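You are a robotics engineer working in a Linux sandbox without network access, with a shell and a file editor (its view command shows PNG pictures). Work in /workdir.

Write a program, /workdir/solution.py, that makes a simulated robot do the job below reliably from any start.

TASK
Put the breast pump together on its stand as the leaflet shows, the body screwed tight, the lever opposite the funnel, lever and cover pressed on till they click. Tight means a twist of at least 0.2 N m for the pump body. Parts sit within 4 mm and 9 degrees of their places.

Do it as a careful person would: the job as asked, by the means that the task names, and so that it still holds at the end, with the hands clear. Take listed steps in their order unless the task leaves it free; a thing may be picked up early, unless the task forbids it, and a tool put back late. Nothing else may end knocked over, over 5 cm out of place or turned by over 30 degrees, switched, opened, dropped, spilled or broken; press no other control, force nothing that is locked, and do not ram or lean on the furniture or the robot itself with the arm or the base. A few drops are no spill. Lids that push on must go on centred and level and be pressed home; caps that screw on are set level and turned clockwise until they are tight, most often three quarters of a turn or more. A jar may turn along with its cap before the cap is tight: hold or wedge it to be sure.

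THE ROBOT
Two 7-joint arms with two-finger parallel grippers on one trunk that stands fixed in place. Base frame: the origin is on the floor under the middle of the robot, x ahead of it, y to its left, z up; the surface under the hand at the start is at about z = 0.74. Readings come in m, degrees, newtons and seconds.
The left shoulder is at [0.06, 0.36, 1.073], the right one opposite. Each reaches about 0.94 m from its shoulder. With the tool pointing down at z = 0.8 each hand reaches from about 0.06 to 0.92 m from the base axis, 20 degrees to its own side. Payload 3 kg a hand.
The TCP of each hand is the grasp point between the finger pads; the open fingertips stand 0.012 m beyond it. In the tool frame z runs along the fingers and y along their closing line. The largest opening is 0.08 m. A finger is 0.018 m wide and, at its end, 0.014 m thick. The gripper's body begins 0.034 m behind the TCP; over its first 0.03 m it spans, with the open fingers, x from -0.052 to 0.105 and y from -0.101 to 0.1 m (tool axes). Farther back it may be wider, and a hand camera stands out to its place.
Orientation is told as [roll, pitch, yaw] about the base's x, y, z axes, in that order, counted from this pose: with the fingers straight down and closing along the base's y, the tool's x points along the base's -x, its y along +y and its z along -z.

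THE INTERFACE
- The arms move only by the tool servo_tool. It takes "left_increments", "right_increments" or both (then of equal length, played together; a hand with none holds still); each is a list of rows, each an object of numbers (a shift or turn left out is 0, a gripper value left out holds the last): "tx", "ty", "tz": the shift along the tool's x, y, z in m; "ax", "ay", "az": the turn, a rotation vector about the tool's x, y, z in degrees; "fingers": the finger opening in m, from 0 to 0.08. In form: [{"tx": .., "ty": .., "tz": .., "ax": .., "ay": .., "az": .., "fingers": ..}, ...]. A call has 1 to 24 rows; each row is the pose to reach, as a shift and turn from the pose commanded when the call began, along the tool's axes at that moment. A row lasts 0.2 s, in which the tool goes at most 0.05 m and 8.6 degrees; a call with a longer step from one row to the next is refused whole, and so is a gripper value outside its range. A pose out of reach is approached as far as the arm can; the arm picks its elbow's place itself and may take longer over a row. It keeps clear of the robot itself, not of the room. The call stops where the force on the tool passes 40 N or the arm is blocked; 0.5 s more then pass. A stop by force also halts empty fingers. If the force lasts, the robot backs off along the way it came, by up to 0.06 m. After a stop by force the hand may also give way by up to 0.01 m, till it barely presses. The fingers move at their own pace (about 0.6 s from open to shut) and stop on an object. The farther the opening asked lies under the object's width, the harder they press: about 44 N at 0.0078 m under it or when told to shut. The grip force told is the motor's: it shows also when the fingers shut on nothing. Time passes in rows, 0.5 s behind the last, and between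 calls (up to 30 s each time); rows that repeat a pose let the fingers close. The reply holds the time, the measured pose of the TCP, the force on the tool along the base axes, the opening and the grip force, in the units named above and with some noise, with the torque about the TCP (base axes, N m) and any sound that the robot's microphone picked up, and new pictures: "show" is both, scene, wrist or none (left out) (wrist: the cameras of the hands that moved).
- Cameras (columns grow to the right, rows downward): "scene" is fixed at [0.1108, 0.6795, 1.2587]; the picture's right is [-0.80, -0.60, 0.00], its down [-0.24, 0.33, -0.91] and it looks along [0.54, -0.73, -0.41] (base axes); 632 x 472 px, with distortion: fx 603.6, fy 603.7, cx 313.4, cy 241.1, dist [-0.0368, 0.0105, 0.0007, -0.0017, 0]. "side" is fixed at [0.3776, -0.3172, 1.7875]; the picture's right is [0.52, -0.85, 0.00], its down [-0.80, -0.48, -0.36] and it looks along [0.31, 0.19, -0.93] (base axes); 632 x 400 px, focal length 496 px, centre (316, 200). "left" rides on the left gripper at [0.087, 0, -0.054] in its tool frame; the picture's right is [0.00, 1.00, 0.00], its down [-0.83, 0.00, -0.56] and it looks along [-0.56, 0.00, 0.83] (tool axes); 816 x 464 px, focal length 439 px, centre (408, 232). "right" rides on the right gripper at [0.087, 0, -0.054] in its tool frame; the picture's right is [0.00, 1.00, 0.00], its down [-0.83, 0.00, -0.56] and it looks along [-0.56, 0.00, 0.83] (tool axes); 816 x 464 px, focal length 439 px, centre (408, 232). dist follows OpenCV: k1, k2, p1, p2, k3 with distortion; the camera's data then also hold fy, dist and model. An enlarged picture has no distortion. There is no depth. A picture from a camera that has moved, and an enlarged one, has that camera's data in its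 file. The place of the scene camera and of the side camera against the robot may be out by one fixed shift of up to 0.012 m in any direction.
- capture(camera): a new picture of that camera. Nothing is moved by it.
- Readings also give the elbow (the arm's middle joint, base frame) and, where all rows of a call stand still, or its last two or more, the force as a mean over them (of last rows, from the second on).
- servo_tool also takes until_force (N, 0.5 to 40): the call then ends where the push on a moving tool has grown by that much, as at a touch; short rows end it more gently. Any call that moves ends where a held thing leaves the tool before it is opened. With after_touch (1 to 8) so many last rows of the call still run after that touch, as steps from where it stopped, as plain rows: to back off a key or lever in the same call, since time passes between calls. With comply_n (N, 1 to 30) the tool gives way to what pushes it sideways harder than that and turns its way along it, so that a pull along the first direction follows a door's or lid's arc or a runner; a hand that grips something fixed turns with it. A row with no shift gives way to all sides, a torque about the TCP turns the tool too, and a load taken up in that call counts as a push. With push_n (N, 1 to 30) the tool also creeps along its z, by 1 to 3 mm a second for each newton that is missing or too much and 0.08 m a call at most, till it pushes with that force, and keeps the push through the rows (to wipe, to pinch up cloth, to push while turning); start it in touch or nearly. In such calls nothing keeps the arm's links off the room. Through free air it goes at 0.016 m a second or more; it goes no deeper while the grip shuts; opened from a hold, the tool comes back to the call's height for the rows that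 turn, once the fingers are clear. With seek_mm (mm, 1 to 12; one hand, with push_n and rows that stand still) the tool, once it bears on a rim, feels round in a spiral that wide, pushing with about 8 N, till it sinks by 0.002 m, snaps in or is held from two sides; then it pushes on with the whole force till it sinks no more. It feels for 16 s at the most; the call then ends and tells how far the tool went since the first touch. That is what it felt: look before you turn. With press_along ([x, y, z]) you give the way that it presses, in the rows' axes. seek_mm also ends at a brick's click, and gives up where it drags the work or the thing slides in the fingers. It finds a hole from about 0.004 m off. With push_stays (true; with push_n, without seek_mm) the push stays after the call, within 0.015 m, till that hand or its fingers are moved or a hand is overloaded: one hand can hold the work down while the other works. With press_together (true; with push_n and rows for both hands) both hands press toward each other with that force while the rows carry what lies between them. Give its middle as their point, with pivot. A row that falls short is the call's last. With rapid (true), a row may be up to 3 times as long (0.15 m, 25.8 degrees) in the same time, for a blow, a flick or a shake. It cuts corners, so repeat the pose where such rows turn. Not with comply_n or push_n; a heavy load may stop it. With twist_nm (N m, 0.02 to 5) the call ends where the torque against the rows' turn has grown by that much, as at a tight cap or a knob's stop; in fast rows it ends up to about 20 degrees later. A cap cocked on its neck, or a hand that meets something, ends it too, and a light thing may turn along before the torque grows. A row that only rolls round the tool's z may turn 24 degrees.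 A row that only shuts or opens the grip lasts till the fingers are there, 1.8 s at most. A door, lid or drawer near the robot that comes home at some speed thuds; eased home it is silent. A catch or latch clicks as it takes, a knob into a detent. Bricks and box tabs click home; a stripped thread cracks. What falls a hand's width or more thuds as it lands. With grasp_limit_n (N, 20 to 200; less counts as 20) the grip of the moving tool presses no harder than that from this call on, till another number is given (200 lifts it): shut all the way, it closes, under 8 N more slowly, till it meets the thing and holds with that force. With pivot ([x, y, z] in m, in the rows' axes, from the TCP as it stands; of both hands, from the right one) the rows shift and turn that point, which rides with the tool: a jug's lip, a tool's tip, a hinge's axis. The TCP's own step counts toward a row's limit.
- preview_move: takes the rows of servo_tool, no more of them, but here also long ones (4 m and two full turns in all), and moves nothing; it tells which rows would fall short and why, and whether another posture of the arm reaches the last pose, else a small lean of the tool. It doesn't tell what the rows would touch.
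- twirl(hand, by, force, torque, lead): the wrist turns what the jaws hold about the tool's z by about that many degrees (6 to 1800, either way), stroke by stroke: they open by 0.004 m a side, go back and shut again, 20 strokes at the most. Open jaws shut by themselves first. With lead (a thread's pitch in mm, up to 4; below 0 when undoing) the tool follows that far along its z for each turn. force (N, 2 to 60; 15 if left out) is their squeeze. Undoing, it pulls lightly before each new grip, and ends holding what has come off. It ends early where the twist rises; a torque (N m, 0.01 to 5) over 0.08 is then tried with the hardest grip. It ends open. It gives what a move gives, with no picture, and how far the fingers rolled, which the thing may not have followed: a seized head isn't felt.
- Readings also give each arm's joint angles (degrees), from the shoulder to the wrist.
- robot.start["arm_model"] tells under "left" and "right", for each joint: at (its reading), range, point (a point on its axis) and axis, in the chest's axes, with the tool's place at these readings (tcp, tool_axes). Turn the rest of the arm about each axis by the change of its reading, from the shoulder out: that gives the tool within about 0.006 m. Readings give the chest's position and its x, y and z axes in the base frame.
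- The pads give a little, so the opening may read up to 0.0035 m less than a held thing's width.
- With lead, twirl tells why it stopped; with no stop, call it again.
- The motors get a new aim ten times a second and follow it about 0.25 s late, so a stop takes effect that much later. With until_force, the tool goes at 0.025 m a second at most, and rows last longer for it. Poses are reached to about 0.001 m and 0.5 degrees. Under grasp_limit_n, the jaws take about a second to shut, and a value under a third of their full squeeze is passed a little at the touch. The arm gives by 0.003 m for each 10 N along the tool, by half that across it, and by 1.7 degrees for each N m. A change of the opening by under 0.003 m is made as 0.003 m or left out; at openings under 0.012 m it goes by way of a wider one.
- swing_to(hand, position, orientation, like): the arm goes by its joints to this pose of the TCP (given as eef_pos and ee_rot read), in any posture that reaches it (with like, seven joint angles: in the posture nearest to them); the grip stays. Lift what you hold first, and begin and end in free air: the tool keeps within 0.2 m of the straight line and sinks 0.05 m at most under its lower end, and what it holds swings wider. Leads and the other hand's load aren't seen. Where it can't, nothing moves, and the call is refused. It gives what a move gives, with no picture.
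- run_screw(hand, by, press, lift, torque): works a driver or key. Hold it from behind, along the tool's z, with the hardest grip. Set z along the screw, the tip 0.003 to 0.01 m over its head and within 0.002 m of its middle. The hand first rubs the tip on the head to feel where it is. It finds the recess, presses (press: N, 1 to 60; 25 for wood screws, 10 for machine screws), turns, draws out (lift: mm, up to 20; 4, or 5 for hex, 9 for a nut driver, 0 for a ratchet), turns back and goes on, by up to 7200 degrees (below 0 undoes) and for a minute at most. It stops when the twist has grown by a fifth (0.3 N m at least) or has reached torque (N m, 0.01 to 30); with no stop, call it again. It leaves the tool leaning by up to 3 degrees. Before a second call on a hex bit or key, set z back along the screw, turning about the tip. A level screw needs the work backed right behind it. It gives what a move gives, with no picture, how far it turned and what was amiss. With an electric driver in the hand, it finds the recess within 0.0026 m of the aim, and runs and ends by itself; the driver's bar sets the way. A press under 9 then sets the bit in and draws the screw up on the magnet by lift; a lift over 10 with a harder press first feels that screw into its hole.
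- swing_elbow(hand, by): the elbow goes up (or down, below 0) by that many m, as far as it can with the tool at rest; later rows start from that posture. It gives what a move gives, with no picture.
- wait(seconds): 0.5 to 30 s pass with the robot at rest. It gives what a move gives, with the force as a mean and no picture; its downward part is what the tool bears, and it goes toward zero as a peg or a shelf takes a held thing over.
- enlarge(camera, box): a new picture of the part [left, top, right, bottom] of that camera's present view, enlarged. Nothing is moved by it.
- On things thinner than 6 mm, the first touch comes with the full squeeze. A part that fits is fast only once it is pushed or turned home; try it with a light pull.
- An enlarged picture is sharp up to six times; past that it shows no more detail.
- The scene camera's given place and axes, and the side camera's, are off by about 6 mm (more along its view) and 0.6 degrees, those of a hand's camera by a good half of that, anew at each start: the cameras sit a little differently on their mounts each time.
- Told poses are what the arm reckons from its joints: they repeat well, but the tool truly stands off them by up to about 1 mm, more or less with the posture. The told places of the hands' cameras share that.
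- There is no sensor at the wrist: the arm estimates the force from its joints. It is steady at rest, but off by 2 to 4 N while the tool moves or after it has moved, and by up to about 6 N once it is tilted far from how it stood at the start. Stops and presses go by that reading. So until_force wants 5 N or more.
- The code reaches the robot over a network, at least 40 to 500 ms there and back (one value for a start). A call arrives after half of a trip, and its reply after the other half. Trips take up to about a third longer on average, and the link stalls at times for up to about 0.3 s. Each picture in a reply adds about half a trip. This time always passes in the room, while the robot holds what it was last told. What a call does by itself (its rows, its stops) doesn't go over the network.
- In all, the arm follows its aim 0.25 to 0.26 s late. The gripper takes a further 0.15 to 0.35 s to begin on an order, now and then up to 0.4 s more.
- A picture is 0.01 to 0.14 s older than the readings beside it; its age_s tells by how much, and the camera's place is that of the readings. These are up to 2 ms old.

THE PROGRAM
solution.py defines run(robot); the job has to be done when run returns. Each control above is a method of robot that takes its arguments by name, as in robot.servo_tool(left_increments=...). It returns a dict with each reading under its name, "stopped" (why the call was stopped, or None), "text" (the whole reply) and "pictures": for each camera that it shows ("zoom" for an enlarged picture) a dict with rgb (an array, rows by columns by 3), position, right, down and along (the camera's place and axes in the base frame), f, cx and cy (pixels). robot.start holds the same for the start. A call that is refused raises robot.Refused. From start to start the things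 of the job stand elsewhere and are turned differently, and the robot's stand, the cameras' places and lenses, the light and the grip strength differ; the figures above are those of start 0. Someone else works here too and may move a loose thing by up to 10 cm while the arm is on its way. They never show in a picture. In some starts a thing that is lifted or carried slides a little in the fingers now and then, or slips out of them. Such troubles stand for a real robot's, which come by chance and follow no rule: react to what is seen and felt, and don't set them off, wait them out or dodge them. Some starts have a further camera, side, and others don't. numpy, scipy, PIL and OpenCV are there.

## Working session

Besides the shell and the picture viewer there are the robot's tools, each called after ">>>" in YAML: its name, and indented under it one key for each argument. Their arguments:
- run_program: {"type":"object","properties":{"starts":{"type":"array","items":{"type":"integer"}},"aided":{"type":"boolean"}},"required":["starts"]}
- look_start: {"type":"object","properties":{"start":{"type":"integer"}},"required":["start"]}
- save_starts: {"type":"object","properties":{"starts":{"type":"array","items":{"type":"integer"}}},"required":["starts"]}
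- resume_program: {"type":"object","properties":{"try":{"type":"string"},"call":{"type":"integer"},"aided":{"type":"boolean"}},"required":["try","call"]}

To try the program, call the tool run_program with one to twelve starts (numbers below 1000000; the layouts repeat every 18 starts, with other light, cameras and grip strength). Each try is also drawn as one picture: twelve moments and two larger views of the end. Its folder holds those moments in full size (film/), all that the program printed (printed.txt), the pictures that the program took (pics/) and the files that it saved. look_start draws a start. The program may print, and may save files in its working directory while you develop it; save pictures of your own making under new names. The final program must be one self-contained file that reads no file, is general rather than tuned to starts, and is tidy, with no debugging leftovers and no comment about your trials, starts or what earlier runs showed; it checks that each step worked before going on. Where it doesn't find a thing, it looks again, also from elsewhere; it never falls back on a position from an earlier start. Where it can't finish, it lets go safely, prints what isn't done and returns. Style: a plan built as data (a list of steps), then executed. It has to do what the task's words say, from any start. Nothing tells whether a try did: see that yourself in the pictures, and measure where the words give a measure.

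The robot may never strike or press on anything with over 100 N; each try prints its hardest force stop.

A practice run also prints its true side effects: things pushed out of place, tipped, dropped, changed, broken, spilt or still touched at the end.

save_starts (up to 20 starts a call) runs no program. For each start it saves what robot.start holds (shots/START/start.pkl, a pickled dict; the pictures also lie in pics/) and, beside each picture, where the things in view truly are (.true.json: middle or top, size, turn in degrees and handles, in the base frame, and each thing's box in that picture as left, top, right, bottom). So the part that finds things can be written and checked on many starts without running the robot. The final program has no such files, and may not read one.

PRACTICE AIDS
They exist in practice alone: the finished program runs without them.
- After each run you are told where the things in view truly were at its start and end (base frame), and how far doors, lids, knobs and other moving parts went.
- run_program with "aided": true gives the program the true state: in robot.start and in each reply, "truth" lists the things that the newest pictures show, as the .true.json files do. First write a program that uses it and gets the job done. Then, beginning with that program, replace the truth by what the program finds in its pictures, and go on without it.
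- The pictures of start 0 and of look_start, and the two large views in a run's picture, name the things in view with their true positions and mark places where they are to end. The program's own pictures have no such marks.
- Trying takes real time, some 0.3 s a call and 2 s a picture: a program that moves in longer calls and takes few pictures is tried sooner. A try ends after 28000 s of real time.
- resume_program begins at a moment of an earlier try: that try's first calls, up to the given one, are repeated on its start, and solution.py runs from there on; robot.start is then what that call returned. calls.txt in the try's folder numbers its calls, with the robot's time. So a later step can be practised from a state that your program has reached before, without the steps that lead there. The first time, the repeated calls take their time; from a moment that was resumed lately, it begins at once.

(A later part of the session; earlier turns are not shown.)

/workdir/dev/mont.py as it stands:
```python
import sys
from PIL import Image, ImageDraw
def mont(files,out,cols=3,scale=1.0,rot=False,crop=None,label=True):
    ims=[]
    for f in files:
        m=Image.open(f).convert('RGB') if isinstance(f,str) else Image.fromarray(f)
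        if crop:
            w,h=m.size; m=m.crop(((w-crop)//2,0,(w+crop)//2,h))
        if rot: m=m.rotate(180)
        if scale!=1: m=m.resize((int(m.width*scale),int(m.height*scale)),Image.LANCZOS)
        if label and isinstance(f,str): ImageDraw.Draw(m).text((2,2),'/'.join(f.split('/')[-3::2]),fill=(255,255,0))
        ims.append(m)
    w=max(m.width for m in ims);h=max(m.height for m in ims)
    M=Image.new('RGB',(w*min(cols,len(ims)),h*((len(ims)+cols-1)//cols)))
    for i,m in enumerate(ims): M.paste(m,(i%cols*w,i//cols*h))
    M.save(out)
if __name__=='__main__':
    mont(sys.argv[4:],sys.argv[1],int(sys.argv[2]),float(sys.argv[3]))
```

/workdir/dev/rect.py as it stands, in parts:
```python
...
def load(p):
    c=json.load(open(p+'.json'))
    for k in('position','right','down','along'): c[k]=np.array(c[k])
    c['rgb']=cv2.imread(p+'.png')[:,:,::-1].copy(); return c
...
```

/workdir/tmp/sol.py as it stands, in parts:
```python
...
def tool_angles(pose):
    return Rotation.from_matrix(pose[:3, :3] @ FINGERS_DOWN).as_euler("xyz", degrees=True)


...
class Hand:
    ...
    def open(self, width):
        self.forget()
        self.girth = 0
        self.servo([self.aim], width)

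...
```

```bash
cd /workdir && cat src/i_job.py src/z_plan.py
```

```text
# ------------------------------------------------------------------ putting the parts together

def above(height):
    return frame(height * MM * Z)


def upright(pose):
    return turn_onto(pose[:3, 2], Z, pose[:3, 3]) @ pose


@dataclass
class Seat:
    """Where a part belongs on another, in mm.

    The part travels `depth` once the two overlap, and is let go `short` of its place. Fingertips that are
    `span` apart can press on its face at the height `top`.
    """
    onto: str
    place: np.ndarray
    depth: float
    top: float
    span: float = 0
    short: float = 0
    thread: float = 0
    clicks: bool = False
    keyed: bool = False
    slanted: bool = False


SEATS = {
    "bottle": Seat("stand", above(12), 34, 94, span=20),
    "valve": Seat("bottle", above(82), 12, 24),
    "body": Seat("bottle", above(81), 25, 80, span=26, short=6, thread=7),
    "diaphragm": Seat("body", above(64), 16, 24, span=26),
    "stem": Seat("diaphragm", above(4.3), 20, 45.7),
    "lever": Seat("body", above(70), 43, 22.8, span=20, clicks=True, keyed=True),
    "funnel": Seat("body", PORT @ above(-18), 18, 59, span=40, slanted=True),
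    "cushion": Seat("funnel", above(14), 45, 44, span=36, short=7, slanted=True),
    "cover": Seat("funnel", above(53), 6, 24, clicks=True, slanted=True),
}
SAG = frame(np.array([1.3, 0, 19.1]) * MM) @ turn(Y, 5.5) @ above(-18)  # the funnel's play in the port
PITCH = 3
IN_STAND = slack(3, 0.7, 1, 8)
ON_SEAT = slack(2, 3, 3, 8)
LIGHT_PUSH, FIRM_PUSH, TIGHT = 6, 32, 0.6


class Assembly(Handling):
    def __init__(self, robot):
        self.fitter = None
        super().__init__(robot)

    def set_out(self, name):
        """Sets the stand where both hands can work on it."""
        if name not in self.things:
            raise Setback(f"the {name} isn't found")
        part = self.things[name]
        goal = self.free_spot(part)
        log("spot", goal[:3, 3], part.centre)
        if norm((goal - part.pose)[:3, 3]) > 5 * MM or part.pose[2, 2] < 0.99:
            hand, tool, joints = self.fetch(name, goal @ SPINS, self.hands)
            self.lay_down(hand, tool, joints)
            self.inspect(hand, part)
        if part.pose[2, 2] < 0.99:
            raise Setback(f"the {name} isn't upright")
        part.pose = frame(np.r_[part.centre[:2], TABLE])
        self.pump.append(name)

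    # -------------------------------------------------------------- measuring at the pump

    def column(self):
        """What stands in the stand, from the top down and put back at its known height; or else the stand."""
        column = self.built(1)[::-1]
        for thing in column:
            thing.pose = frame((TABLE + SEATS["bottle"].place[2, 3] - column[-1].pose[2, 3]) * Z) @ thing.pose
        return column or self.built()

    def goal(self, name, out=0):
        return self.things[SEATS[name].onto].pose @ SEATS[name].place @ above(out)

    def home(self, name):
        """Where a part comes to rest once it is let go."""
        return self.goal(name) @ (SAG if name == "funnel" else above(SEATS[name].thread * (name not in self.pump)))

    def offset(self, name, place):
        """How far a part is above a place and beside it, in mm, and by how many degrees it is askew."""
        pose = inv(place) @ self.things[name].pose
        askew = norm(difference(np.eye(4), pose)[1]) if SEATS[name].keyed else angle(pose[:3, 2], Z)
        return np.array([pose[2, 3] / MM, norm(pose[:2, 3]) / MM, askew])

    def within(self, name, out, beside, askew):
        return (np.abs(self.offset(name, self.home(name))) < (out, beside, askew)).all()

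    def locate_pump(self, column, views):
        spins = [turn(Z, spin, column[-1].centre) for spin in ((0, 8, -8, 18, -18) if "body" in self.pump else (0,))]
        found = refit(column, IN_STAND, views, self.things.values(), spins + nudges(4 * MM)[1:], enough=0.66)
        if found < 0.33:
            log("lost", found, shot(views, column, self))
            raise Setback("the pump isn't where it was")

    def measure(self, hands, focus):
        """Fits the first hand's load and the pump to close views from the hands."""
        part, column = hands[0].load, self.column()
        points = np.vstack([thing.points for thing in column])
        views = self.close_views(hands, np.vstack([points[norm(points - focus) < 0.07], part.points]))
        was, hold = column[0].pose, hands[0].hold  # dev
        self.check_load(hands[0], views)
        self.locate_pump(column, views)
        traces = fit([([part], LOOSE), (column, IN_STAND)], views, self.things.values(), 2 * MM, rounds=2)
        log("measure", support(traces, [part]), support(traces, column), "pump", (column[0].pose - was)[:3, 3] * 1000, difference(was, column[0].pose)[1], angle(column[-1].pose[:3, 2], Z), "hold", (inv(hands[0].tool) @ part.pose - hold)[:3, 3] * 1000, shot(views, [part] + column, self))
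        hands[0].take_on(part)

    def review(self, name, hands):
        """Measures how a part sits on the pump."""
        part, column = self.things[name], [thing for thing in self.column() if thing is not self.things[name]]
        if name not in self.pump:
            part.pose = frame(self.home(name)[:3, 3], (turn_onto(part.pose[:3, 2], self.home(name)[:3, 2]) @ part.pose)[:3, :3])
        views = self.close_views(hands, np.vstack([part.points, self.things[SEATS[name].onto].points]))
        self.locate_pump([part] + column if name in self.pump else column, views)
        astray = [above(out) for out in (0, 4, -4, 9)]
        astray += [turn(Z, spin) for spin in ([] if part.shape.round else sorted(wrap(AROUND[1:]), key=abs))]
        astray += [above(tilt / 2) @ turn(axis, tilt, part.shape.centre) for tilt in (14, 28) for axis in (X, Y, -X, -Y)]
        found = refit([part], ON_SEAT, views, self.things.values(), part.pose @ np.array(astray) @ inv(part.pose), 0.5)
        traces = fit([([part], ON_SEAT), (column, IN_STAND)], views, self.things.values(), 2 * MM, rounds=2)
        pale = part.shape.colour != "white" and share_of(["table", "white"], part, views[0], colour_labels(views[0])) > 0.85
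        log("review", name, found, support(traces, column), self.offset(name, self.home(name)), share_of(["table", "white"], part, views[0], colour_labels(views[0])), shot(views, [part] + column, self))
        tru(self, name, SEATS[name].onto)  # dev
        if found < 0.3 or pale:
            raise self.lost(part, "isn't on the pump")

    # -------------------------------------------------------------- fitting a part

    def insert(self, name):
        """Puts a part in its place. One that isn't seen on the table may have fallen into it."""
        self.things.setdefault(name, Thing(SHAPES[name], self.home(name)))
        seat, hands = SEATS[name], [self.fitter] if SEATS[name].slanted else self.hands
        if self.holder() or not self.within(name, 14, 5, 15):
            hand = self.put_in(name, hands)
        else:
            hand, tool, joints = self.pressing(name, hands)
            self.travel(hand, backed(tool, HOVER), joints, 0.08)
        for presses in range(3):
            self.review(name, self.onlookers(hand, self.things[name].points, hand.joints[None]))
            if seat.clicks:
                home = self.within(name, 4, 4, 9) if self.clicks else presses == 2 and self.within(name, 1.2, 2.5, 7)
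            else:
                home = self.within(name, 3 if seat.thread else 2.3, 2.5, 5.5)
            if home:
                self.pump.append(name)
                self.clicks = 0
                return
            if presses == 2 or not self.within(name, 14, 5, 15):
                raise Setback(f"the {name} doesn't sit right")
            self.press(name, hand)

    def onlookers(self, hand, points, postures):
        hand.busy = True
        return [hand] + [hand.other] * self.watch(hand.other, points, postures)

    def put_in(self, name, hands):
        """Fetches a part, lines it up with its seat, puts it in and lets go. Returns the hand that did it."""
        part, seat = self.things[name], SEATS[name]
        hand, tool, joints = self.fetch(name, self.goal(name, seat.short) @ SPINS[:1 if seat.keyed else None], hands)
        axis = self.goal(name)[:3, 2]
        line = np.array([frame((out - seat.short) * MM * axis) @ tool for out in (seat.depth + 18, 0, seat.depth + 50)])
        postures = hand.arm.solve(line, joints)[0]
        self.travel(hand, line[2], postures[2])
        if seat.slanted:
            self.back_up(hand)
        hands = [hand] if seat.slanted else self.onlookers(hand, carry(self.goal(name, seat.depth / 2), part.shape.points), postures)
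        hand.move(line[0])
        self.line_up(name, hands)

        def remaining():
            return self.offset(name, self.goal(name, seat.short))[0] * MM

        axis, unloaded, self.clicks = self.goal(name)[:3, 2], hand.force, 0
        hand.slide(frame(-remaining() * axis) @ hand.aim, 4 * MM, until_force=15)
        if not self.clicks:
            force, beyond = (FIRM_PUSH, 8 * MM) if seat.clicks else (LIGHT_PUSH, 3 * MM)
            self.push(hand, -axis, force, unloaded, remaining() + beyond)
        log("pushed", self.clicks, self.offset(name, self.goal(name, seat.short)))
        if not self.clicks:
            hand.slide(hand.tool, 3 * MM)
            self.measure(hands, part.centre)
            log("seen", self.offset(name, self.goal(name, seat.short)))
            if remaining() > 6 * MM:
                hand.slide(frame((seat.depth + 10) * MM * axis) @ hand.aim, 5 * MM)
                raise Setback(f"the {name} caught on its way in")
        hand.let_go()
        if seat.slanted:
            self.unbrace(hand.other)
        return hand

    def line_up(self, name, hands):
        """Brings the held part before its seat, till the pictures show it in line."""
        part, hand, out = self.things[name], hands[0], SEATS[name].depth + 7
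        for lap in range(5):
            self.measure(hands, self.goal(name, out)[:3, 3])
            goal = self.goal(name, out)
            if not SEATS[name].keyed:
                goal = frame(goal[:3, 3], (turn_onto(part.pose[:3, 2], goal[:3, 2]) @ part.pose)[:3, :3])
            log("line up", difference(part.pose, goal)[0] * 1000, difference(part.pose, goal)[1])
            settled = lap and close_to(part.pose, goal, 1.5, 2)
            if not close_to(part.pose, goal, 30, 15):
                break
            hand.move(goal @ inv(part.pose) @ hand.aim, 6 * MM)
            if settled:
                return
        raise Setback(f"the {name} can't be lined up")

    def pressing(self, name, hands):
        """The hand, pose and posture before it that best put the fingertips just over a part."""
        seat, part = SEATS[name], self.things[name]
        proud = carry(inv(self.home(name)), part.points)[:, 2].max() / MM
        tools = self.home(name) @ SPINS @ grip_pose(max(proud, seat.top) + 4, 0, 0, 12)
        choices = []
        for hand in hands:
            joints, costs = self.appraise(hand, tools, seat.span * MM, np.zeros(len(tools)), self.cloud(part), 0)
            choices += zip(costs + np.abs(joints - hand.joints).max(1) / 100, itertools.repeat(hand), tools, joints)
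        cost, *best = cheapest(choices)
        if not np.isfinite(cost):
            raise Setback(f"the {name} can't be reached")
        return best

    def press(self, name, hand):
        """Presses a part home with the fingertips."""
        seat, (hand, tool, joints) = SEATS[name], self.pressing(name, [hand])
        self.travel(hand, backed(tool, 0.04), joints, seat.span * MM)
        if seat.slanted:
            self.back_up(hand)
        unloaded = hand.force
        hand.slide(tool, 5 * MM, until_force=15)
        self.push(hand, tool[:3, 2], FIRM_PUSH if seat.clicks else LIGHT_PUSH + 2, unloaded, 0.022)
        hand.draw_back(HOVER)
        if seat.slanted:
            self.unbrace(hand.other)

    # -------------------------------------------------------------- holding the bottle and turning the body

    def side_holds(self, hand, bearings, cloud):
        """Poses that hold the bottle from the side, pointing along the bearings; their postures and costs."""
        bottle = self.things["bottle"].pose
        base = frame(bottle[:3, 3]) @ turn_onto(Z, bottle[:3, 2])
        tools = np.array([base @ grip_pose(60, around, -63, 8) for around in bearings])
        return tools, *self.appraise(hand, tools, 0.07, np.zeros(len(tools)), cloud)

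    def brace(self, hand, bearings):
        tools, joints, costs = self.side_holds(hand, bearings, self.cloud(*self.built()))
        cost, tool, joints = cheapest(zip(costs, tools, joints))
        log("brace", hand.name, bearings[np.argmin(costs)], cost)
        if not np.isfinite(cost):
            raise Setback("there is no room to hold the bottle")
        hand.other.busy = True
        self.travel(hand, *hand.arm.behind(tool, joints, 0.16), 0.07)
        self.close_on(hand, tool, 0.053, SHAPES["bottle"])
        hand.busy = True

    def back_up(self, hand):
        """Has the other hand hold the bottle, with a finger behind it, while this one works on the port."""
        self.brace(hand.other, self.port_bearing() + np.array([-100, -90, 90, 100]))

    def unbrace(self, hand):
        hand.let_go(0.16, 0.071)

    def grip_ring(self, hand, way, arounds=(0, 180)):
        """Takes the body from above, so that the wrist has the most room to turn that way: 1 is clockwise."""
        body = self.things["body"]
        if hand.load:
            hand.let_go(0.05)
        grasps = np.array([grip_pose(66, around, 0, 3.5) for around in arounds])
        joints, costs = hand.arm.solve(body.pose @ grasps)
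        k = np.argmax(np.where(np.isfinite(costs), hand.arm.roll_room(joints, way), -1))
        self.travel(hand, backed(body.pose @ grasps[k], 0.05), joints[k], 0.064)
        self.review("body", [hand])
        self.close_on(hand, upright(body.pose @ above(66)) @ above(-66) @ grasps[k], 0.05, body.shape)
        hand.take_on(body)

    def stroke(self, hand, degrees, press=False, step=12, **options):
        """Rolls the hand clockwise; with press, it leans on the thread and follows it down."""
        rolls = np.linspace(0, degrees, int(abs(degrees) / step) + 2)
        sinks = (2 + rolls * PITCH / 360) * press
        return hand.servo([above(-sink) @ hand.aim @ turn(Z, roll) for roll, sink in zip(rolls, sinks)], **options)

    def turn_body(self, hand, degrees, press=False):
        way = np.sign(degrees)
        while degrees * way > 3:
            if not hand.load or hand.arm.roll_room(hand.joints, way) < min(abs(degrees), 100):
                self.grip_ring(hand, way)
            part = way * np.clip(hand.arm.roll_room(hand.joints, way), 3, abs(degrees))
            self.stroke(hand, part, press)
            log("stroke", part, hand.force, hand.torque, hand.joints)
            degrees -= part

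    def port_bearing(self):
        return bearing(self.things["body"].pose[:3, 0])

    def screw(self, name):
        """Runs the body down its thread, then holds the bottle and tightens it."""
        body, choices = self.things[name], []
        for holder in self.hands:
            costs = self.side_holds(holder, AROUND, self.cloud(*self.built()))[2]
            starts = np.array([frame(body.pose[:3, 3]) @ grip_pose(66, around + 225, 0, 3.5) for around in AROUND])
            joints, awkward = holder.other.arm.solve(starts)
            costs += awkward + np.maximum(70 - holder.other.arm.roll_room(joints, 1), 0) / 10
            choices += [(cost, holder, around) for cost, around in zip(costs, AROUND)]
        cost, holder, around = cheapest(choices)
        hand, least = holder.other, max(self.offset(name, self.goal(name))[0] - 0.5, 0) * 360 / PITCH
        log("screw", cost, holder.name, around, least)
        self.travel(holder, self.rest(holder))
        self.turn_body(hand, least + (self.port_bearing() - least - around - 45) % 360, press=True)
        self.grip_ring(hand, 1, [180])
        self.brace(holder, [around])
        self.tighten(hand, holder)
        self.unbrace(holder)
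        hand.let_go(0.05)
        self.review(name, self.onlookers(hand, body.points, hand.joints[None]))
        if not self.within(name, 2, 2, 4):
            raise Setback(f"the {name} hasn't gone down its thread")

    def tighten(self, hand, holder):
        """Turns till the twist has stopped three strokes in a row. To go back, the bottle is let turn along."""
        start, stops = hand.aim, 0
        for _ in range(40):
            room = min(90 - difference(start, hand.aim)[1][2], hand.arm.roll_room(hand.joints, 1))
            if room < 15:
                holder.open(0.062)
                hand.slide(start)
                holder.grip(0.053, SHAPES["bottle"])
                continue
            stops = stops + 1 if self.stroke(hand, room, step=3, twist_nm=TIGHT) else 0
            log("tighten", stops, difference(start, hand.tool)[1], hand.torque, holder.torque)
            if stops == 3:
                return
        raise Setback("the body doesn't get tight")

    def face(self, name):
        """Turns the pump in its stand so that one hand can work on the port while the other holds the bottle."""
        body, choices = self.things[name], []
        cloud = self.cloud(*(thing for part, thing in self.things.items() if part not in (*FIXTURES, "cushion", "cover")))
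        for hand in self.hands:
            tools, holding, costs = self.side_holds(hand.other, AROUND, cloud)
            holders = hand.other.arm.spheres(hand.other.arm.solve(tools, holding)[0])
            far = sum(not np.isfinite(self.taking(hand, part, grasps_of(part).seating)[1].min())
                      for part, seat in SEATS.items() if seat.slanted and part in self.things)
            for k, side in itertools.product(np.flatnonzero(np.isfinite(costs)), (-95, 95)):
                port = frame(body.pose[:3, 3]) @ turn(Z, AROUND[k] + side) @ PORT
                tools = np.array([port @ grip_pose(50, around, 0, 0) for around in AROUND[::3]])
                joints, awkward = hand.arm.solve(tools)
                awkward += hand.arm.solve(backed(tools, 0.1), joints)[1]
                gaps = norm(hand.arm.spheres(joints)[:, :, None] - holders[k]) - Arm.RADII - Arm.RADII[:, None]
                awkward += 3 * np.exp(-gaps.min((1, 2)) / 0.02)
                choices.append((costs[k] + np.sort(awkward)[1] / 2 + 3 * far, hand, AROUND[k] + side))
        cost, self.fitter, around = cheapest(choices)
        log("face", cost, self.fitter.name, around, self.port_bearing())
        hand = min(self.hands, key=lambda hand: norm(hand.tool[:3, 3] - body.centre))
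        self.travel(hand.other, self.rest(hand.other))
        self.turn_body(hand, wrap(self.port_bearing() - around))
        if hand.load:
            hand.let_go()
            self.review(name, [hand])

    # -------------------------------------------------------------- after a setback, and at the end

    def step_back(self):
        """Lets go of the pump and draws both hands back. A part that is carried stays in its hand."""
        for hand in sorted(self.hands, key=lambda hand: hand.load is not None):
            hand.slide(hand.tool, 5 * MM)
            if hand.girth and (hand.load is None or hand.load in self.built()):
                hand.let_go(0.12, 0.07)
            else:
                hand.draw_back(0.06)

    def take_stock(self):
        """Frees the hands and finds everything anew."""
        if self.holder():
            self.put_aside(self.holder())
        self.survey()

    def clear_away(self):
        if self.holder():
            self.put_aside(self.holder())
        for hand in self.hands:
            self.travel(hand, self.rest(hand))


PLAN = [
    (Assembly.set_out, "stand"),
    (Assembly.insert, "bottle"),
    (Assembly.insert, "valve"),
    (Assembly.insert, "body"),
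    (Assembly.screw, "body"),
    (Assembly.face, "body"),
    (Assembly.insert, "diaphragm"),
    (Assembly.insert, "stem"),
    (Assembly.insert, "lever"),
    (Assembly.insert, "funnel"),
    (Assembly.insert, "cushion"),
    (Assembly.insert, "cover"),
]
ATTEMPTS = 7


def carry_out(job, action, name):
    """Tries a step till it works, with a fresh look after each setback. Tells whether it did."""
    for attempt in range(ATTEMPTS):
        try:
            for hand in job.hands:
                hand.busy = False
            if attempt:
                job.step_back()
            if not job.things or (attempt and not (job.holder() and attempt % 2)):
                job.take_stock()
            log("STEP", action.__name__, name, attempt)
            action(job, name)
            return True
        except Setback as setback:
            log("SETBACK", setback)
            print(f"{action.__name__} {name}: {setback}")
    return False


def run(robot):
    job = Assembly(robot)
    for number, (action, name) in enumerate(PLAN):
        if number < _S["done"]: continue  # dev
        _S["done"] = number  # dev
        if not carry_out(job, action, name):
            print("Not done:", ", ".join(f"{action.__name__} {name}" for action, name in PLAN[number:]))
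            with suppress(Setback):
                job.step_back()
            break
    else:
        print("The pump is put together.")
    with suppress(Setback):
        job.clear_away()
```

```bash
cd /workdir && ls dev && cat dev/build.py dev/util.py dev/dry.py dev/ed.py dev/sum.sh dev/rg.sh dev/lg.sh; ls; ls tries 2>/dev/null | tail -12
```

```text
base0.py
build.py
collect.py
dry.py
e1.py
e2.py
ed.py
lg.sh
mont.py
rect.py
rg.sh
see.py
sum.sh
t1.py
t10.py
t11.py
t12.py
t13.py
t14.py
t15.py
t2.py
t3.py
t4.py
t5.py
t6.py
t7.py
t8.py
t9.py
tail.py
util.py
v1.py
v2.py
v3.py
v4.py
x1.py
x2.py
"""build.py [-r try call] [-e experiment.py] | final"""
import sys,glob,pickle,base64,zlib,re
src=''.join(open(f).read() for f in sorted(glob.glob('/workdir/src/[a-z]_*.py'))); a=sys.argv[1:]
if a==['final']:
    src=''.join(l for l in src.splitlines(True) if not re.match(r'\s*log\(',l) and not l.rstrip().endswith('# dev'))
else:
    src+=open('/workdir/dev/tail.py').read()
    if '-r' in a:
        t,n=a[a.index('-r')+1],int(a[a.index('-r')+2]); st,S=pickle.load(open(f'/workdir/runs/{t}/states.pkl','rb'))
        src+='RESUME = pickle.loads(zlib.decompress(base64.b64decode(%r)))\n'%base64.b64encode(zlib.compress(pickle.dumps(dict(start=st,state=S[n],n=n))))
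    if '-e' in a: src+=open(a[a.index('-e')+1]).read()
compile(src,'s','exec'); open('/workdir/solution.py','w').write(src); print(len(src.splitlines()),'lines')
import sys,glob,pickle,types,json,time
sys.path.insert(0,'/workdir/dev')
from mont import mont
import rect
def source(pat='[a-y]_*.py'): return ''.join(open(f).read() for f in sorted(glob.glob('/workdir/src/'+pat)))
open('/workdir/tmp/sol.py','w').write(source()+'\nLOG=[]\ndef log(*a): LOG.append(a)\n'); sys.path.insert(0,'/workdir/tmp')
import sol
from sol import *
np.set_printoptions(precision=2,suppress=True,linewidth=200)
HANDS=('left','right')
def short(n): return n.split()[-1]
def truth(s): return {short(k):v for k,v in rect.truth(s%18).items()}
def draw(view,things,others=(),up=1,crop=None):
    im=cv2.resize(np.ascontiguousarray(view.picture['rgb']),None,fx=up,fy=up,interpolation=cv2.INTER_CUBIC)
    P=[]
    for t in things:
        tr=Trace(t,view,list(things)+list(others),2*MM)
        if not len(tr.local): continue
        for p,s in zip(tr.pixels,tr.support()):
            q=((p+.5)*up-.5).round().astype(int); im[q[1]:q[1]+2,q[0]:q[0]+2]=(0,255,0) if s>.4 else (255,0,0);P.append(q)
    if crop and P:
        c=(np.min(P,0)+np.max(P,0))/2; h=max(np.ptp(P,axis=0).max()*1.15,40)
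        im=cv2.resize(cv2.getRectSubPix(im,(int(h),int(h)),tuple(map(float,c))),(crop,crop),interpolation=cv2.INTER_AREA if h>crop else cv2.INTER_CUBIC)
    return im
def true_poses(n,t):
    sh=SHAPES[n]; c=np.array(t['centre'])
    if t['tilt']<3:
        yaw=t['yaw']+(180 if n=='body' else 90)
        T=turn(Z,yaw); p=c-spot(T,sh.centre); p[2]=t['foot_top_z'][0]; return [frame(p)@T]
    out=[]
    for r in sh.rests:
        if abs(angle(r[:3,2],Z)-t['tilt'])<8:
            for flip in ((180,) if n=='body' else (0,180)):
                T=turn(Z,t['yaw']+flip-bearing(r[:3,0]))@r; out.append(frame([c[0],c[1],TABLE])@T)
    return out
def tool_of(r,h): return frame(r[h+'_eef_pos'],Rotation.from_euler('xyz',r[h+'_ee_rot'],degrees=True).as_matrix()@np.diag([-1.,1,-1]))
def load9(s):
    out=pickle.load(open(f'runs/009_start{s}/survey.pkl','rb'));Zs,F=pickle.load(open(f'runs/009_start{s}/zooms.pkl','rb'))
    for z in Zs+F: z[-1]['rgb']=cv2.imdecode(z[-1]['rgb'],1)
    return out,Zs,F
def loadb(s):
    P,M,N=pickle.load(open('tmp/bundle.pkl','rb'))[s]
    out,Zs,F=load9(s); cams={h:Camera(M[h]) for h in HANDS}
    th={n:Thing(SHAPES[n],p) for n,p in P.items()}
    zv=[(short(n),View(p,cams[h],fingers(tool_of(out[k],h),.08))) for k,h,n,p in Zs]
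    for (n,v),g in zip(zv,N): v.nudge=g
    wide=[View(out[k]['pictures'][h],cams[h],fingers(tool_of(out[k],h),.08)) for k in range(1,5) for h in HANDS]
    return th,zv,wide,cams,out,F
def world(s):
    T=truth(s); W={n:Thing(SHAPES[n],true_poses(n,t)[0]) for n,t in T.items()}
    if 'leaflet' not in W: W['leaflet']=Thing(SHAPES['leaflet'],frame((.97,.1,TABLE)))
    return W
def replay(t):
    """call number -> picture dict, and the states"""
    st,S=pickle.load(open(f'runs/{t}/states.pkl','rb'))
    calls=[l.split() for l in open(f'runs/{t}/calls.txt') if l[0].isdigit()]
    ns=[int(c[0]) for c in calls if c[3] in('enlarge','capture')]
    fs=[f for f in sorted(glob.glob(f'runs/{t}/pics/*.png'),key=lambda f:int(f.split('/')[-1].split('_')[0])) if '/000_' not in f]
    return dict(zip(ns[-len(fs):],fs)),S,st
def view_at(R,n,play=FIXED):
    P,S,st=R; d=json.load(open(P[n][:-3]+'json')); d['rgb']=cv2.imread(P[n])[...,::-1].copy(); s=S[n-1]
    k=int(np.argmin([norm(spot(h['aim'],np.array([.087,0,-.054]))-d['position']) for h in s['hands']]))
    h,o=s['hands'][k],s['hands'][1-k]
    return View(d,Camera(h['mount']),fingers(h.get('tool',h['aim']),h.get('width',.035))+gripper(o.get('tool',o['aim']),o.get('width',.035)),play)
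def things_at(R,n): return {k:Thing(SHAPES[k],p) for k,p in R[1][n]['things'].items()}
def bench_at(t,n):
    st,S=pickle.load(open(f'runs/{t}/states.pkl','rb')); s=S[n]
    for h in HANDS: st['pictures'][h]['rgb']=np.zeros((464,816,3),np.uint8)
    j=Assembly(types.SimpleNamespace(start=st,Refused=KeyError))
    j.things={k:Thing(SHAPES[k],p) for k,p in s['things'].items()}; j.pump=s['pump']
    j.fitter=j.hands[s['extra']['fitter']=='right']
    top=np.zeros(CELLS[::-1]); top[50:520,50:300]=1; j.table_top=ndimage.distance_transform_edt(top)*CELL
    for h,d in zip(j.hands,s['hands']):
        h.aim,h.camera.mount,h.hold,h.busy,h.tool,h.width,h.joints=(d[k] for k in('aim','mount','hold','busy','tool','width','joints'))
        h.girth=d.get('girth',0); h.load=j.things[d['load'][0]] if d['load'] else None
    return j
from util import *
import traceback
def fmt(x):
    if isinstance(x,(float,np.floating)): return '%.3g'%x
    if isinstance(x,(list,tuple)): return '('+' '.join(map(fmt,x))+')'
    if isinstance(x,np.ndarray): return '['+' '.join('%g'%round(v,1 if abs(x).max()>1.5 else 2) for v in x.ravel())+']'
    return str(x)
sol._S={'last':{'left_grasp_force':0,'right_grasp_force':0}}; sol.tru=lambda *a,**k:None; sol.shot=lambda *a:''
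class Dry(Assembly):
    def __init__(s,n):
        st=pickle.load(open(f'shots/{n}/start.pkl','rb')); super().__init__(types.SimpleNamespace(start=st,Refused=KeyError))
        s.things=world(n)
        P=pickle.load(open('tmp/layouts.pkl','rb'))[n]
        for k,p in P.items(): s.things[k].pose=p
        top=np.zeros(CELLS[::-1]); top[50:520,50:290]=1; s.table_top=ndimage.distance_transform_edt(top)*CELL
    def call(s,control,**a):
        for h in s.hands:
            if control=='swing_to' and a['hand']==h.name: h.joints=np.array(a['like']); h.tool=tool_pose(a['position'],a['orientation'])
            for r in a.get(h.name+'_increments',[]):
                h.tool=h.aim@twist(np.array([r['tx'],r['ty'],r['tz'],r['ax']*DEG,r['ay']*DEG,r['az']*DEG]))
                h.joints=h.arm.solve(h.tool[None],h.joints)[0][0]
                if 'fingers' in r: h.width=r['fingers'] or h.girth
            if h.load: h.load.pose=h.tool@h.hold
        s.clicks=1
        return dict(stopped='torque' if 'twist_nm' in a else None)
    def inspect(s,*a): return True
    def close_views(s,*a): return []
    def check_load(s,*a): return 1
    def measure(s,*a): pass
    def review(s,name,*a):
        p,h=s.things[name],s.home(name); p.pose=frame(h[:3,3],(turn_onto(p.pose[:3,2],h[:3,2])@p.pose)[:3,:3])
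    def push(s,*a,**k): pass
    def survey(s): pass
def play(j,n):
    sol.LOG.clear(); t0=time.time(); p='stand'
    try:
        for a,p in [('set_out','stand')]+[('insert',p) for p in ('bottle','valve','body')]+[('screw','body'),('face','body')]+[('insert',p) for p in ('diaphragm','stem','lever','funnel','cushion','cover')]:
            for h in j.hands: h.busy=False
            getattr(j,a)(p)
        res='ok'
    except Setback as e: res='FAIL %s %s %s'%(p,e,[f.name for f in traceback.extract_tb(e.__traceback__)][1:])
    out=[]
    for l in sol.LOG:
        if l[0]=='fetch': out.append('%s:%s%.0f'%(l[1][:3],l[2][0],l[3]))
        elif l[0] in('screw','face'): out.append('%s:%s%.0f@%d'%(l[0],l[2][0],l[1],l[3]))
        elif l[0]=='aside': out.append('ASIDE%.0f'%l[1])
        elif l[0]=='spot': out.append(fmt(l[1][:2]))
        elif l[0]=='meeting': out.append('m')
        elif l[0]=='watch' and not np.isfinite(l[2]): out.append('NOWATCH')
    print(n,res,*out,'%.0fs'%(time.time()-t0),flush=True)
if __name__=='__main__':
  for n in eval(sys.argv[1]): play(Dry(n),n)
def ed(f,*pairs):
    import glob
    f=glob.glob('/workdir/src/'+f+'_*.py')[0] if len(f)==1 else f
    s=open(f).read()
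    for a,b in zip(pairs[::2],pairs[1::2]):
        if isinstance(a,tuple):
            i=s.index(a[0]); j=s.index(a[1],i) if a[1] else len(s); s=s[:i]+b+s[j:]
        else:
            assert s.count(a)==1,(s.count(a),a); s=s.replace(a,b)
    open(f,'w').write(s)
#!/bin/bash
for d in $(ls -d /workdir/runs/$1_start* | sort -t t -k3 -n); do echo "== $(basename $d) $(grep -c STEP $d/log.txt) $(tail -1 $d/log.txt)"; grep -B${2:-0} "SETBACK\|Error" $d/log.txt | cut -c1-200 | head -${3:-8}; done
#!/bin/bash
# rg.sh try from to [width]
awk -v a=$2 -v b=$3 '/^#/{n=substr($1,2)+0} n>=a&&n<=b' /workdir/runs/$1/log.txt | grep -v ' find (' | cut -c1-${4:-170}
#!/bin/bash
# lg.sh try [from-pattern] [width]
sed -n "/${2:-STEP}/,\$p" /workdir/runs/$1/log.txt | grep -v '^  \|^$' | cut -c1-${3:-170}
dev
pics
runs
shots
solution.py
src
start0
tmp
```

```bash
cd /workdir && dev/sum.sh 025 | cut -c1-200
```

```text
== 025_start0 20 #794 1047s END real 1.41e+03 cpu 128
#348 456s SETBACK swing_to was refused: it found no way there; nothing moved
--
#361 473s SETBACK the part in the hand can't be made out
--
#563 744s SETBACK the cover has slipped out of the fingers
--
#604 805s SETBACK the cover can't be reached
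--
== 025_start1 13 #583 1002s END real 1.55e+03 cpu 105
#241 405s SETBACK the right arm fell short
== 025_start2 14 #602 753s END real 1.24e+03 cpu 89.1
#371 462s SETBACK the part in the hand can't be made out
--
#383 474s SETBACK the part in the hand can't be made out
== 025_start3 13 #579 770s END real 1.27e+03 cpu 85.3
#66 89s SETBACK the right hand didn't get hold of a part
== 025_start4 6 #385 552s END real 759 cpu 64.4
#44 65s SETBACK the stand has slipped out of the fingers
--
#329 471s SETBACK no clear way for the left arm
--
#337 482s SETBACK no clear way for the left arm
#345 494s SETBACK no clear way for the left arm
#353 505s SETBACK no clear way for the left arm
#361 517s SETBACK no clear way for the left arm
== 025_start5 13 #550 758s END real 1.23e+03 cpu 103
#278 388s SETBACK the left hand didn't get hold of a part
== 025_start9 0 #302 413s END real 447 cpu 93.7
#40 58s SETBACK a place is out of the left arm's reach
--
#82 116s SETBACK a place is out of the left arm's reach
--
#124 173s SETBACK a place is out of the left arm's reach
--
#166 231s SETBACK a place is out of the left arm's reach
--
== 025_start11 13 #576 829s END real 1.32e+03 cpu 89.9
#38 60s SETBACK the stand isn't where it was
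```

```bash
cd /workdir && cat dev/tail.py; dev/rg.sh 025_start4 300 340 220; sed -n '315,340p' runs/025_start4/calls.txt | cut -c1-200
```

```text
# ---- dev harness
import pickle, time, traceback, base64, zlib, os
np.set_printoptions(precision=2, suppress=True, linewidth=250, legacy='1.25')
_S = dict(n=0, done=0, clock=0, shots=0, t0=time.time(), job=None, states={})
_f = open('log.txt', 'w')
def _fmt(x):
    if isinstance(x, (float, np.floating)) or (isinstance(x, np.ndarray) and x.ndim == 0): return '%.3g' % x
    if isinstance(x, (list, tuple)): return '(' + ' '.join(map(_fmt, x)) + ')'
    if isinstance(x, np.ndarray): return '[' + ' '.join('%g' % round(v, 1 if abs(x).max() > 1.5 else 2) for v in x.ravel()) + ']'
    if isinstance(x, dict): return ' '.join(k + _fmt(v) for k, v in x.items())
    return str(x)
def log(*a): print('#%d %.0fs' % (_S['n'], _S['clock']), *map(_fmt, a), file=_f, flush=True)
def shot(views, things, job):
    ims = []
    for v in views:
        im = np.array(v.picture['rgb'])
        for t in things:
            tr = Trace(t, v, list(job.things.values()), 2 * MM)
            if len(tr.local):
                for p, s in zip(tr.pixels.round().astype(int), tr.support()): im[p[1]-1:p[1]+2, p[0]-1:p[0]+2] = (0, 255, 0) if s > .4 else (255, 0, 0)
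        ims.append(cv2.resize(im, (816, 464))[::-1, ::-1])
    name = 'v%03d.jpg' % _S['n']; cv2.imwrite(name, np.hstack(ims)[..., ::-1]); return name
def _state(j):
    return dict(things={n: t.pose for n, t in j.things.items()}, pump=list(j.pump), extra=dict(done=_S['done'], fitter=j.fitter and j.fitter.name, clicks=j.clicks),
                hands=[dict(aim=h.aim, tool=h.tool, width=h.width, joints=h.joints, mount=h.camera.mount, hold=h.hold, busy=h.busy, girth=h.girth, load=[n for n, t in j.things.items() if t is h.load]) for h in j.hands])
class _Robot:
    def __init__(s, r): s.r = r; s.Refused = r.Refused; s.start = r.start
    def __getattr__(s, k):
        def f(**a):
            if _S['job']: _S['states'][_S['n']] = _state(_S['job'])
            _S['n'] += 1; r = getattr(s.r, k)(**a); _S['clock'] = r.get('clock', _S['clock']); _S['last'] = r
            ex = [l for l in r['text'].split('\n') if l and not l.startswith(('left_', 'right_', 'chest', 'clock', 'left j', 'right j', 'stops so'))]
            if k not in ('enlarge', 'capture') and (ex or r['stopped']): log('TEXT', k, ' / '.join(ex)[:400])
            return r
        return f
_init = Bench.__init__
def _new(self, robot):
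    _init(self, robot); _S['job'] = self
    if RESUME:
        st = RESUME['state']; self.things = {n: Thing(SHAPES[n], p) for n, p in st['things'].items()}; self.pump = st['pump']
        _S['done'] = st['extra']['done']; self.fitter = self.hands[st['extra']['fitter'] == 'right']; self.clicks = st['extra'].get('clicks', 0)
        top = np.zeros(CELLS[::-1]); top[50:520, 50:300] = 1; self.table_top = ndimage.distance_transform_edt(top) * CELL
        for h, d in zip(self.hands, st['hands']):
            h.aim, h.camera.mount, h.hold, h.busy = d['aim'], d['mount'], d['hold'], d['busy']
            h.girth = d.get('girth', 0); h.load = self.things[d['load'][0]] if d['load'] else None
        self.call('wait', seconds=0.5)
Bench.__init__ = _new
_run = run
def run(robot):
    r = _Robot(robot); _S['aided'] = 'truth' in robot.start
    if RESUME:
        r.start = RESUME['start']; _S['n'] = RESUME['n']
        for h in ('left', 'right'): r.start['pictures'][h]['rgb'] = np.zeros((464, 816, 3), np.uint8)
    try: (EXPERIMENT or _run)(r)
    except BaseException: log(traceback.format_exc()); print(traceback.format_exc().split('\n')[-2])
    if _S['job']: _S['states'][_S['n']] = _state(_S['job'])
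    st = {k: v for k, v in r.start.items() if k not in ('pictures', 'truth', 'text')}
    st['pictures'] = {h: {k: v for k, v in r.start['pictures'][h].items() if k != 'rgb'} for h in ('left', 'right')}
    pickle.dump((st, _S['states']), open('states.pkl', 'wb')); log('END real', time.time() - _S['t0'], 'cpu', time.process_time())
RESUME = None
EXPERIMENT = None
def tru(job, *names, cam='scene'):
    if not _S.get('aided'): return
    T = job.call('capture', camera=cam).get('truth')
    if T:
        T = T if isinstance(T, dict) else {t['name']: t for t in T}
        log('TRUTH', *[(k.split()[-1], np.array(t['centre']) * 1000, t.get('yaw'), t.get('tilt')) for k, t in T.items() if k.split()[-1] in names])
    return T
#300 412s review body 0.699 0.716 [1.8 0.7 0.4] 1 v300.jpg
#301 412s TRUTH (bottle [610 120 799] 85 0) (body [610 102 874] 91 0)
#304 418s grip 49.2 50 [0.11 -0.21 0.08] 41.2
#304 418s brace left 225 2.82
#309 428s grip 48.8 53 [0.06 -0.02 0.5] 25.8
#311 436s tighten 0 [0.1 0.2 89.7] [-0.1 0.07 -0.14] [0.02 -0.44 -0.04]
#316 451s tighten 0 [-0.1 0.2 88.6] [-0.45 0.01 0.93] [-0.36 -0.1 -0.42]
#320 459s TEXT servo_tool stopped in row 4 (right hand): the torque grew by the amount asked; the commanded pose is now the measured one
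#320 459s tighten 1 [-0.3 -0 1.5] [-0.33 0.03 -0.05] [-0.22 -0.28 0.18]
#321 461s TEXT servo_tool stopped in row 4 (right hand): the torque grew by the amount asked; the commanded pose is now the measured one
#321 461s tighten 2 [-0.3 -0 3.3] [-0.07 0.25 -0.2] [-0.07 -0.42 0.38]
#322 462s TEXT servo_tool stopped in row 4 (right hand): the torque grew by the amount asked; the commanded pose is now the measured one
#322 462s tighten 3 [-0.3 -0 5] [-0.19 0.29 -0.22] [-0.24 -0.13 0.26]
#326 467s TEXT servo_tool left hand out of reach, approached as far as the arm can: row 3 (row 3: the arm is stretched; short by 0.017 m and 0.0 degrees)
#329 471s watch left 0.584 [0.66 0.31 1.07] [-0 -20.8 -104.9]
#329 471s SETBACK no clear way for the left arm
#330 473s TEXT servo_tool left hand out of reach, approached as far as the arm can: row 2 (row 2: the arm is stretched; short by 0.003 m and 1.0 degrees)
#331 474s TEXT servo_tool left hand out of reach, approached as far as the arm can: row 1 (row 1: the arm is stretched; short by 0.004 m and 0.0 degrees)
#332 475s TEXT servo_tool left hand out of reach, approached as far as the arm can: row 1 (row 1: the arm is stretched; short by 0.018 m and 0.0 degrees)
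#337 482s SETBACK no clear way for the left arm
315 447.6 s servo_tool
316 451.4 s servo_tool
317 453.3 s servo_tool
318 456.5 s servo_tool
319 458.1 s servo_tool
320 459.4 s servo_tool
321 460.7 s servo_tool
322 462.0 s servo_tool
323 463.2 s servo_tool
324 464.5 s servo_tool
325 465.7 s servo_tool
326 467.3 s servo_tool
327 469.3 s servo_tool
328 470.6 s servo_tool
329 471.4 s servo_tool
330 473.0 s servo_tool
331 473.8 s servo_tool
332 474.6 s servo_tool
333 475.5 s servo_tool
334 476.7 s servo_tool
335 477.8 s servo_tool
336 481.4 s swing_to
337 482.2 s servo_tool
338 485.9 s servo_tool
339 487.0 s servo_tool
340 488.2 s servo_tool
```

```bash
cd /workdir && dev/rg.sh 025_start1 225 262 220
```

```text
#228 385s swung [40.5 6.7 10 129.1 -2.2 44.4 67.9] [46.1 6.6 4.3 129.2 -1.1 44.2 67.2]
#230 386s review body 0.721 0.283 [1.28 0.3 1.12] 1 v230.jpg
#231 386s TRUTH (bottle [400 -50 799] -78 0) (body [383 -55 873] 16 0)
#234 394s grip 49.3 50 [-0.15 -0.36 -0.04] 39.4
#234 394s brace right 150 1.48
#241 405s SETBACK the right arm fell short
```

```bash
cd /workdir && cat > dev/t16.py <<'E'
from util import *
st,S=pickle.load(open('runs/025_start4/states.pkl','rb'))
print(st['arm_model']['left']['range'], st['arm_model']['left']['at'])
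print(np.array(st['arm_model']['left']['point']))
for n in range(304,340):
    h=S[n]['hands'][0]; print(n,h['joints'],h['tool'][:3,3],tool_angles(h['tool']),(h['aim']-h['tool'])[:3,3]*1000)
st,S=pickle.load(open('runs/025_start1/states.pkl','rb'))
for n in range(233,246):
    h=S[n]['hands'][1]; print(n,h['joints'],h['tool'][:3,3],tool_angles(h['tool']),(h['aim']-h['tool'])[:3,3]*1000)
E
python3 dev/t16.py; sed -n '234,246p' runs/025_start1/calls.txt; grep -h "out of reach\|blocked\|fell short\|keeps\|clear of" runs/02[0-5]*/log.txt | sed 's/^#[0-9]* [0-9]*s //' | cut -c1-220 | sort | uniq -c | sort -rn | head -20
```

```text
[[-164.0, 164.0], [-99.0, 99.0], [-164.0, 164.0], [6.0, 174.0], [-164.0, 164.0], [-33.0, 179.0], [-209.0, 119.0]] [7.49, -9.41, 6.13, 130.4, 1.18, 58.97, 12.97]
[[0.06 0.36 0.  ]
 [0.06 0.36 0.  ]
 [0.01 0.37 0.31]
 [0.09 0.35 0.33]
 [0.45 0.26 0.2 ]
 [0.45 0.26 0.2 ]
 [0.54 0.24 0.09]]
304 [-11.5 -38.2  -1.3 145.5  -1.1  72.5 -12.3] [0.4  0.44 1.13] [ 0.3 -0.1 -0.1] [0.3 0.1 0.1]
305 [  -4.8   68.1   10.3   48.7   34.8  109.6 -134. ] [0.7  0.21 0.87] [  -0.8  -63.5 -134.3] [-0.16  0.07  0.03]
306 [  -4.8   68.1   10.4   48.8   34.8  109.6 -134.1] [0.7  0.21 0.87] [  -0.6  -63.5 -134.6] [-0.06  0.27 -0.17]
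307 [  -0.9   57.5    9.4   74.    37.7   95.2 -140.6] [0.64 0.15 0.83] [  -0.5  -63.6 -134.6] [ 0.17 -0.91 -0.03]
308 [   0.6   55.5   10.4   80.9   38.7   89.8 -142.1] [0.62 0.13 0.81] [  -0.5  -63.5 -134.6] [0.22 0.38 0.07]
309 [   0.6   55.5   10.4   80.9   38.7   89.8 -142.1] [0.61 0.13 0.81] [  -0.6  -63.5 -134.6] [0.32 0.28 0.27]
310 [   0.7   55.6   10.4   80.7   38.6   90.  -142.1] [0.61 0.13 0.81] [  -0.7  -63.5 -134.6] [0.32 0.28 0.27]
311 [   0.6   55.5   10.4   80.8   38.6   89.9 -142.2] [0.61 0.13 0.81] [  -0.4  -63.5 -134.9] [ 0.32  0.18 -0.03]
312 [   0.6   55.5   10.4   80.8   38.6   89.9 -142.2] [0.62 0.13 0.81] [  -0.4  -63.5 -134.8] [ 0.22  0.18 -0.03]
313 [   0.6   55.5   10.4   80.8   38.6   89.9 -142.2] [0.62 0.13 0.81] [  -0.4  -63.5 -134.8] [ 0.22  0.18 -0.03]
314 [   0.6   55.5   10.5   80.8   38.6   90.  -142.2] [0.62 0.13 0.81] [  -0.4  -63.5 -134.9] [ 0.22  0.28 -0.03]
315 [   0.7   55.8   10.4   80.1   38.1   90.6 -142.2] [0.62 0.13 0.81] [  -0.4  -63.5 -135.6] [ 0.22 -0.12 -0.33]
316 [   0.6   56.1   10.4   79.6   37.8   91.1 -142.1] [0.62 0.13 0.82] [  -0.8  -63.5 -135.5] [-0.78 -1.62 -0.93]
317 [   0.7   56.2   10.4   79.2   37.5   91.3 -142.1] [0.62 0.13 0.82] [  -0.7  -63.4 -135.9] [-1.18 -2.12 -1.23]
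318 [   0.6   56.2   10.5   79.2   37.5   91.3 -142.1] [0.62 0.13 0.82] [  -0.7  -63.4 -136. ] [-1.08 -2.12 -1.33]
319 [   0.6   56.3   10.5   79.1   37.5   91.3 -142.2] [0.62 0.13 0.82] [  -0.4  -63.4 -136.1] [-1.88 -1.72 -1.23]
320 [   0.8   56.7   10.5   78.2   36.8   92.2 -142.1] [0.62 0.13 0.82] [  -0.8  -63.5 -136.7] [-1.48 -2.02 -1.43]
321 [   0.9   57.4   10.6   77.    36.    93.2 -142.4] [0.62 0.13 0.82] [  -0.5  -63.6 -138.4] [-0.88 -1.62 -1.23]
322 [   1.1   57.9   10.6   75.8   35.2   94.3 -142.6] [0.62 0.13 0.82] [  -0.4  -63.6 -139.7] [-0.78 -1.82 -1.43]
323 [   1.8   60.    10.7   71.5   32.5   97.8 -143. ] [0.62 0.13 0.82] [  -0.4  -63.4 -143.5] [-1.5 -0.9 -1.2]
324 [   2.    60.6   10.7   70.4   31.7   99.  -143.3] [0.62 0.13 0.82] [  -0.5  -63.4 -144.7] [-0.9 -1.4 -1.9]
325 [   1.3   62.8   10.7   64.9   31.   102.2 -142.1] [0.63 0.14 0.83] [  -0.6  -63.4 -144.6] [-2.05 -0.82 -0.91]
326 [   0.1   83.2   14.8   23.5   28.3  121.8 -131.8] [0.68 0.17 0.86] [  -0.7  -63.5 -144.4] [ 6.81 13.    5.44]
327 [  -0.3   81.8   15.    26.2   27.9  120.8 -132.3] [0.68 0.17 0.86] [  -0.8  -63.6 -144.4] [ 6.91 13.1   5.54]
328 [  -0.3   81.8   15.    26.2   27.9  120.8 -132.3] [0.68 0.17 0.86] [  -0.8  -63.6 -144.4] [ 6.91 13.    5.44]
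329 [  -0.3   81.8   15.    26.2   27.9  120.8 -132.3] [0.68 0.17 0.86] [  -0.8  -63.6 -144.4] [ 6.81 13.    5.54]
330 [  -7.3   81.2   36.6   33.5    8.2  116.5 -129.3] [0.68 0.17 0.86] [  -0.7  -63.5 -145.6] [4.1 3.3 1.6]
331 [  -4.7   85.    36.4   24.6    8.3  120.6 -128.7] [0.68 0.17 0.86] [  -0.5  -63.3 -145.7] [16.63 11.2   8.49]
332 [  -4.7   85.1   36.5   24.3    8.2  120.9 -128.7] [0.68 0.17 0.86] [  -0.5  -63.3 -145.7] [46.08 30.5  25.28]
333 [  -4.9   84.9   36.5   24.8    8.1  120.7 -128.7] [0.68 0.17 0.86] [  -0.6  -63.4 -145.7] [46.28 30.7  25.58]
334 [  -4.8   85.1   36.7   24.4    8.   120.8 -128.6] [0.68 0.17 0.86] [  -0.6  -63.3 -145.7] [45.98 30.5  25.28]
335 [  -5.    84.9   36.8   25.     7.9  120.6 -128.6] [0.68 0.17 0.86] [  -0.6  -63.4 -145.7] [46.08 30.7  25.48]
336 [  -4.9   85.2   37.4   24.5    7.4  120.8 -128.5] [0.68 0.17 0.86] [  -0.5  -63.3 -145.7] [45.98 30.5  25.18]
337 [  -4.9   85.2   37.4   24.5    7.4  120.8 -128.5] [0.68 0.17 0.86] [  -0.6  -63.4 -145.7] [46.18 30.6  25.48]
338 [ -13.3   68.7   35.7   64.1   10.   100.3 -132.9] [0.63 0.15 0.83] [  -0.7  -63.3 -146.9] [46.5 28.9 25.5]
339 [ -12.4   70.7   35.5   57.9    9.6  104.2 -132.4] [0.65 0.15 0.84] [  -0.7  -63.1 -146.8] [47.19 29.7  25.65]
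233 [-11.6 -38.   -1.4 145.4  -0.7  72.7 -12.7] [ 0.4  -0.44  1.13] [0.2 0.  0.2] [-0.2 -0.4  0.5]
234 [-11.6 -38.   -1.4 145.4  -0.7  72.7 -12.7] [ 0.4  -0.44  1.13] [0.2 0.  0.2] [-0.2 -0.4  0.5]
235 [   7.8   37.4    6.    97.6   33.5   94.1 -148.7] [ 0.53 -0.12  0.89] [  0.7 -59.7 149.2] [-2.73 -1.1  -5.45]
236 [   7.8   37.3    6.    97.7   33.4   93.9 -148.7] [ 0.53 -0.12  0.89] [  0.7 -59.6 149.3] [-2.53 -1.1  -5.15]
237 [   7.8   37.3    6.    97.7   33.4   93.9 -148.7] [ 0.53 -0.12  0.89] [  0.7 -59.6 149.3] [0. 0. 0.]
238 [   7.6   37.5    6.1   97.4   33.4   94.3 -148.8] [ 0.53 -0.12  0.89] [  0.6 -59.9 149.5] [-2.73 -0.7  -5.75]
239 [   7.6   37.5    6.1   97.5   33.3   94.3 -148.9] [ 0.53 -0.12  0.89] [  0.5 -59.9 149.7] [0. 0. 0.]
240 [   7.6   37.6    6.2   97.3   33.3   94.4 -148.8] [ 0.53 -0.12  0.89] [  0.6 -59.9 149.6] [-2.73 -0.3  -5.65]
241 [   7.6   37.5    6.2   97.4   33.3   94.3 -148.9] [ 0.53 -0.12  0.89] [  0.5 -59.8 149.7] [0. 0. 0.]
242 [   7.6   37.5    6.2   97.4   33.3   94.3 -148.9] [ 0.53 -0.12  0.89] [  0.5 -59.8 149.7] [-0.   0.   0.1]
243 [   6.4   40.     6.1   93.2   33.    98.2 -147.4] [ 0.55 -0.13  0.9 ] [  2.9 -61.8 147.2] [2.81 0.43 6.26]
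244 [   3.8   46.2    6.4   82.6   32.5  106.2 -145.3] [ 0.57 -0.15  0.9 ] [  5.1 -65.4 145.3] [ 3.84  1.59 18.98]
245 [   3.7   46.3    6.4   82.5   32.6  106.4 -145.3] [ 0.57 -0.15  0.9 ] [  5.1 -65.5 145.3] [ 3.74  1.69 18.78]
234 393.6 s servo_tool
235 398.0 s swing_to
236 399.3 s servo_tool
237 400.4 s servo_tool
238 401.5 s servo_tool
239 402.6 s servo_tool
240 403.8 s servo_tool
241 404.9 s servo_tool
242 406.0 s servo_tool
243 407.6 s servo_tool
244 408.9 s servo_tool
245 410.0 s servo_tool
246 411.5 s servo_tool
      1 TEXT servo_tool left hand out of reach, approached as far as the arm can: row 6 (row 6: the arm would meet the other arm; short by 0.001 m and 3.0 degrees)
      1 TEXT servo_tool left hand out of reach, approached as far as the arm can: row 3 (row 3: the arm is stretched; short by 0.017 m and 0.0 degrees)
      1 TEXT servo_tool left hand out of reach, approached as far as the arm can: row 2 (row 2: the arm is stretched; short by 0.003 m and 1.0 degrees)
      1 TEXT servo_tool left hand out of reach, approached as far as the arm can: row 1 (row 1: the arm would meet the other arm; short by 0.001 m and 4.0 degrees)
      1 TEXT servo_tool left hand out of reach, approached as far as the arm can: row 1 (row 1: the arm is stretched; short by 0.036 m and 5.0 degrees)
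      1 TEXT servo_tool left hand out of reach, approached as far as the arm can: row 1 (row 1: the arm is stretched; short by 0.018 m and 0.0 degrees)
      1 TEXT servo_tool left hand out of reach, approached as far as the arm can: row 1 (row 1: the arm is stretched; short by 0.004 m and 0.0 degrees)
      1 SETBACK the right arm fell short
```

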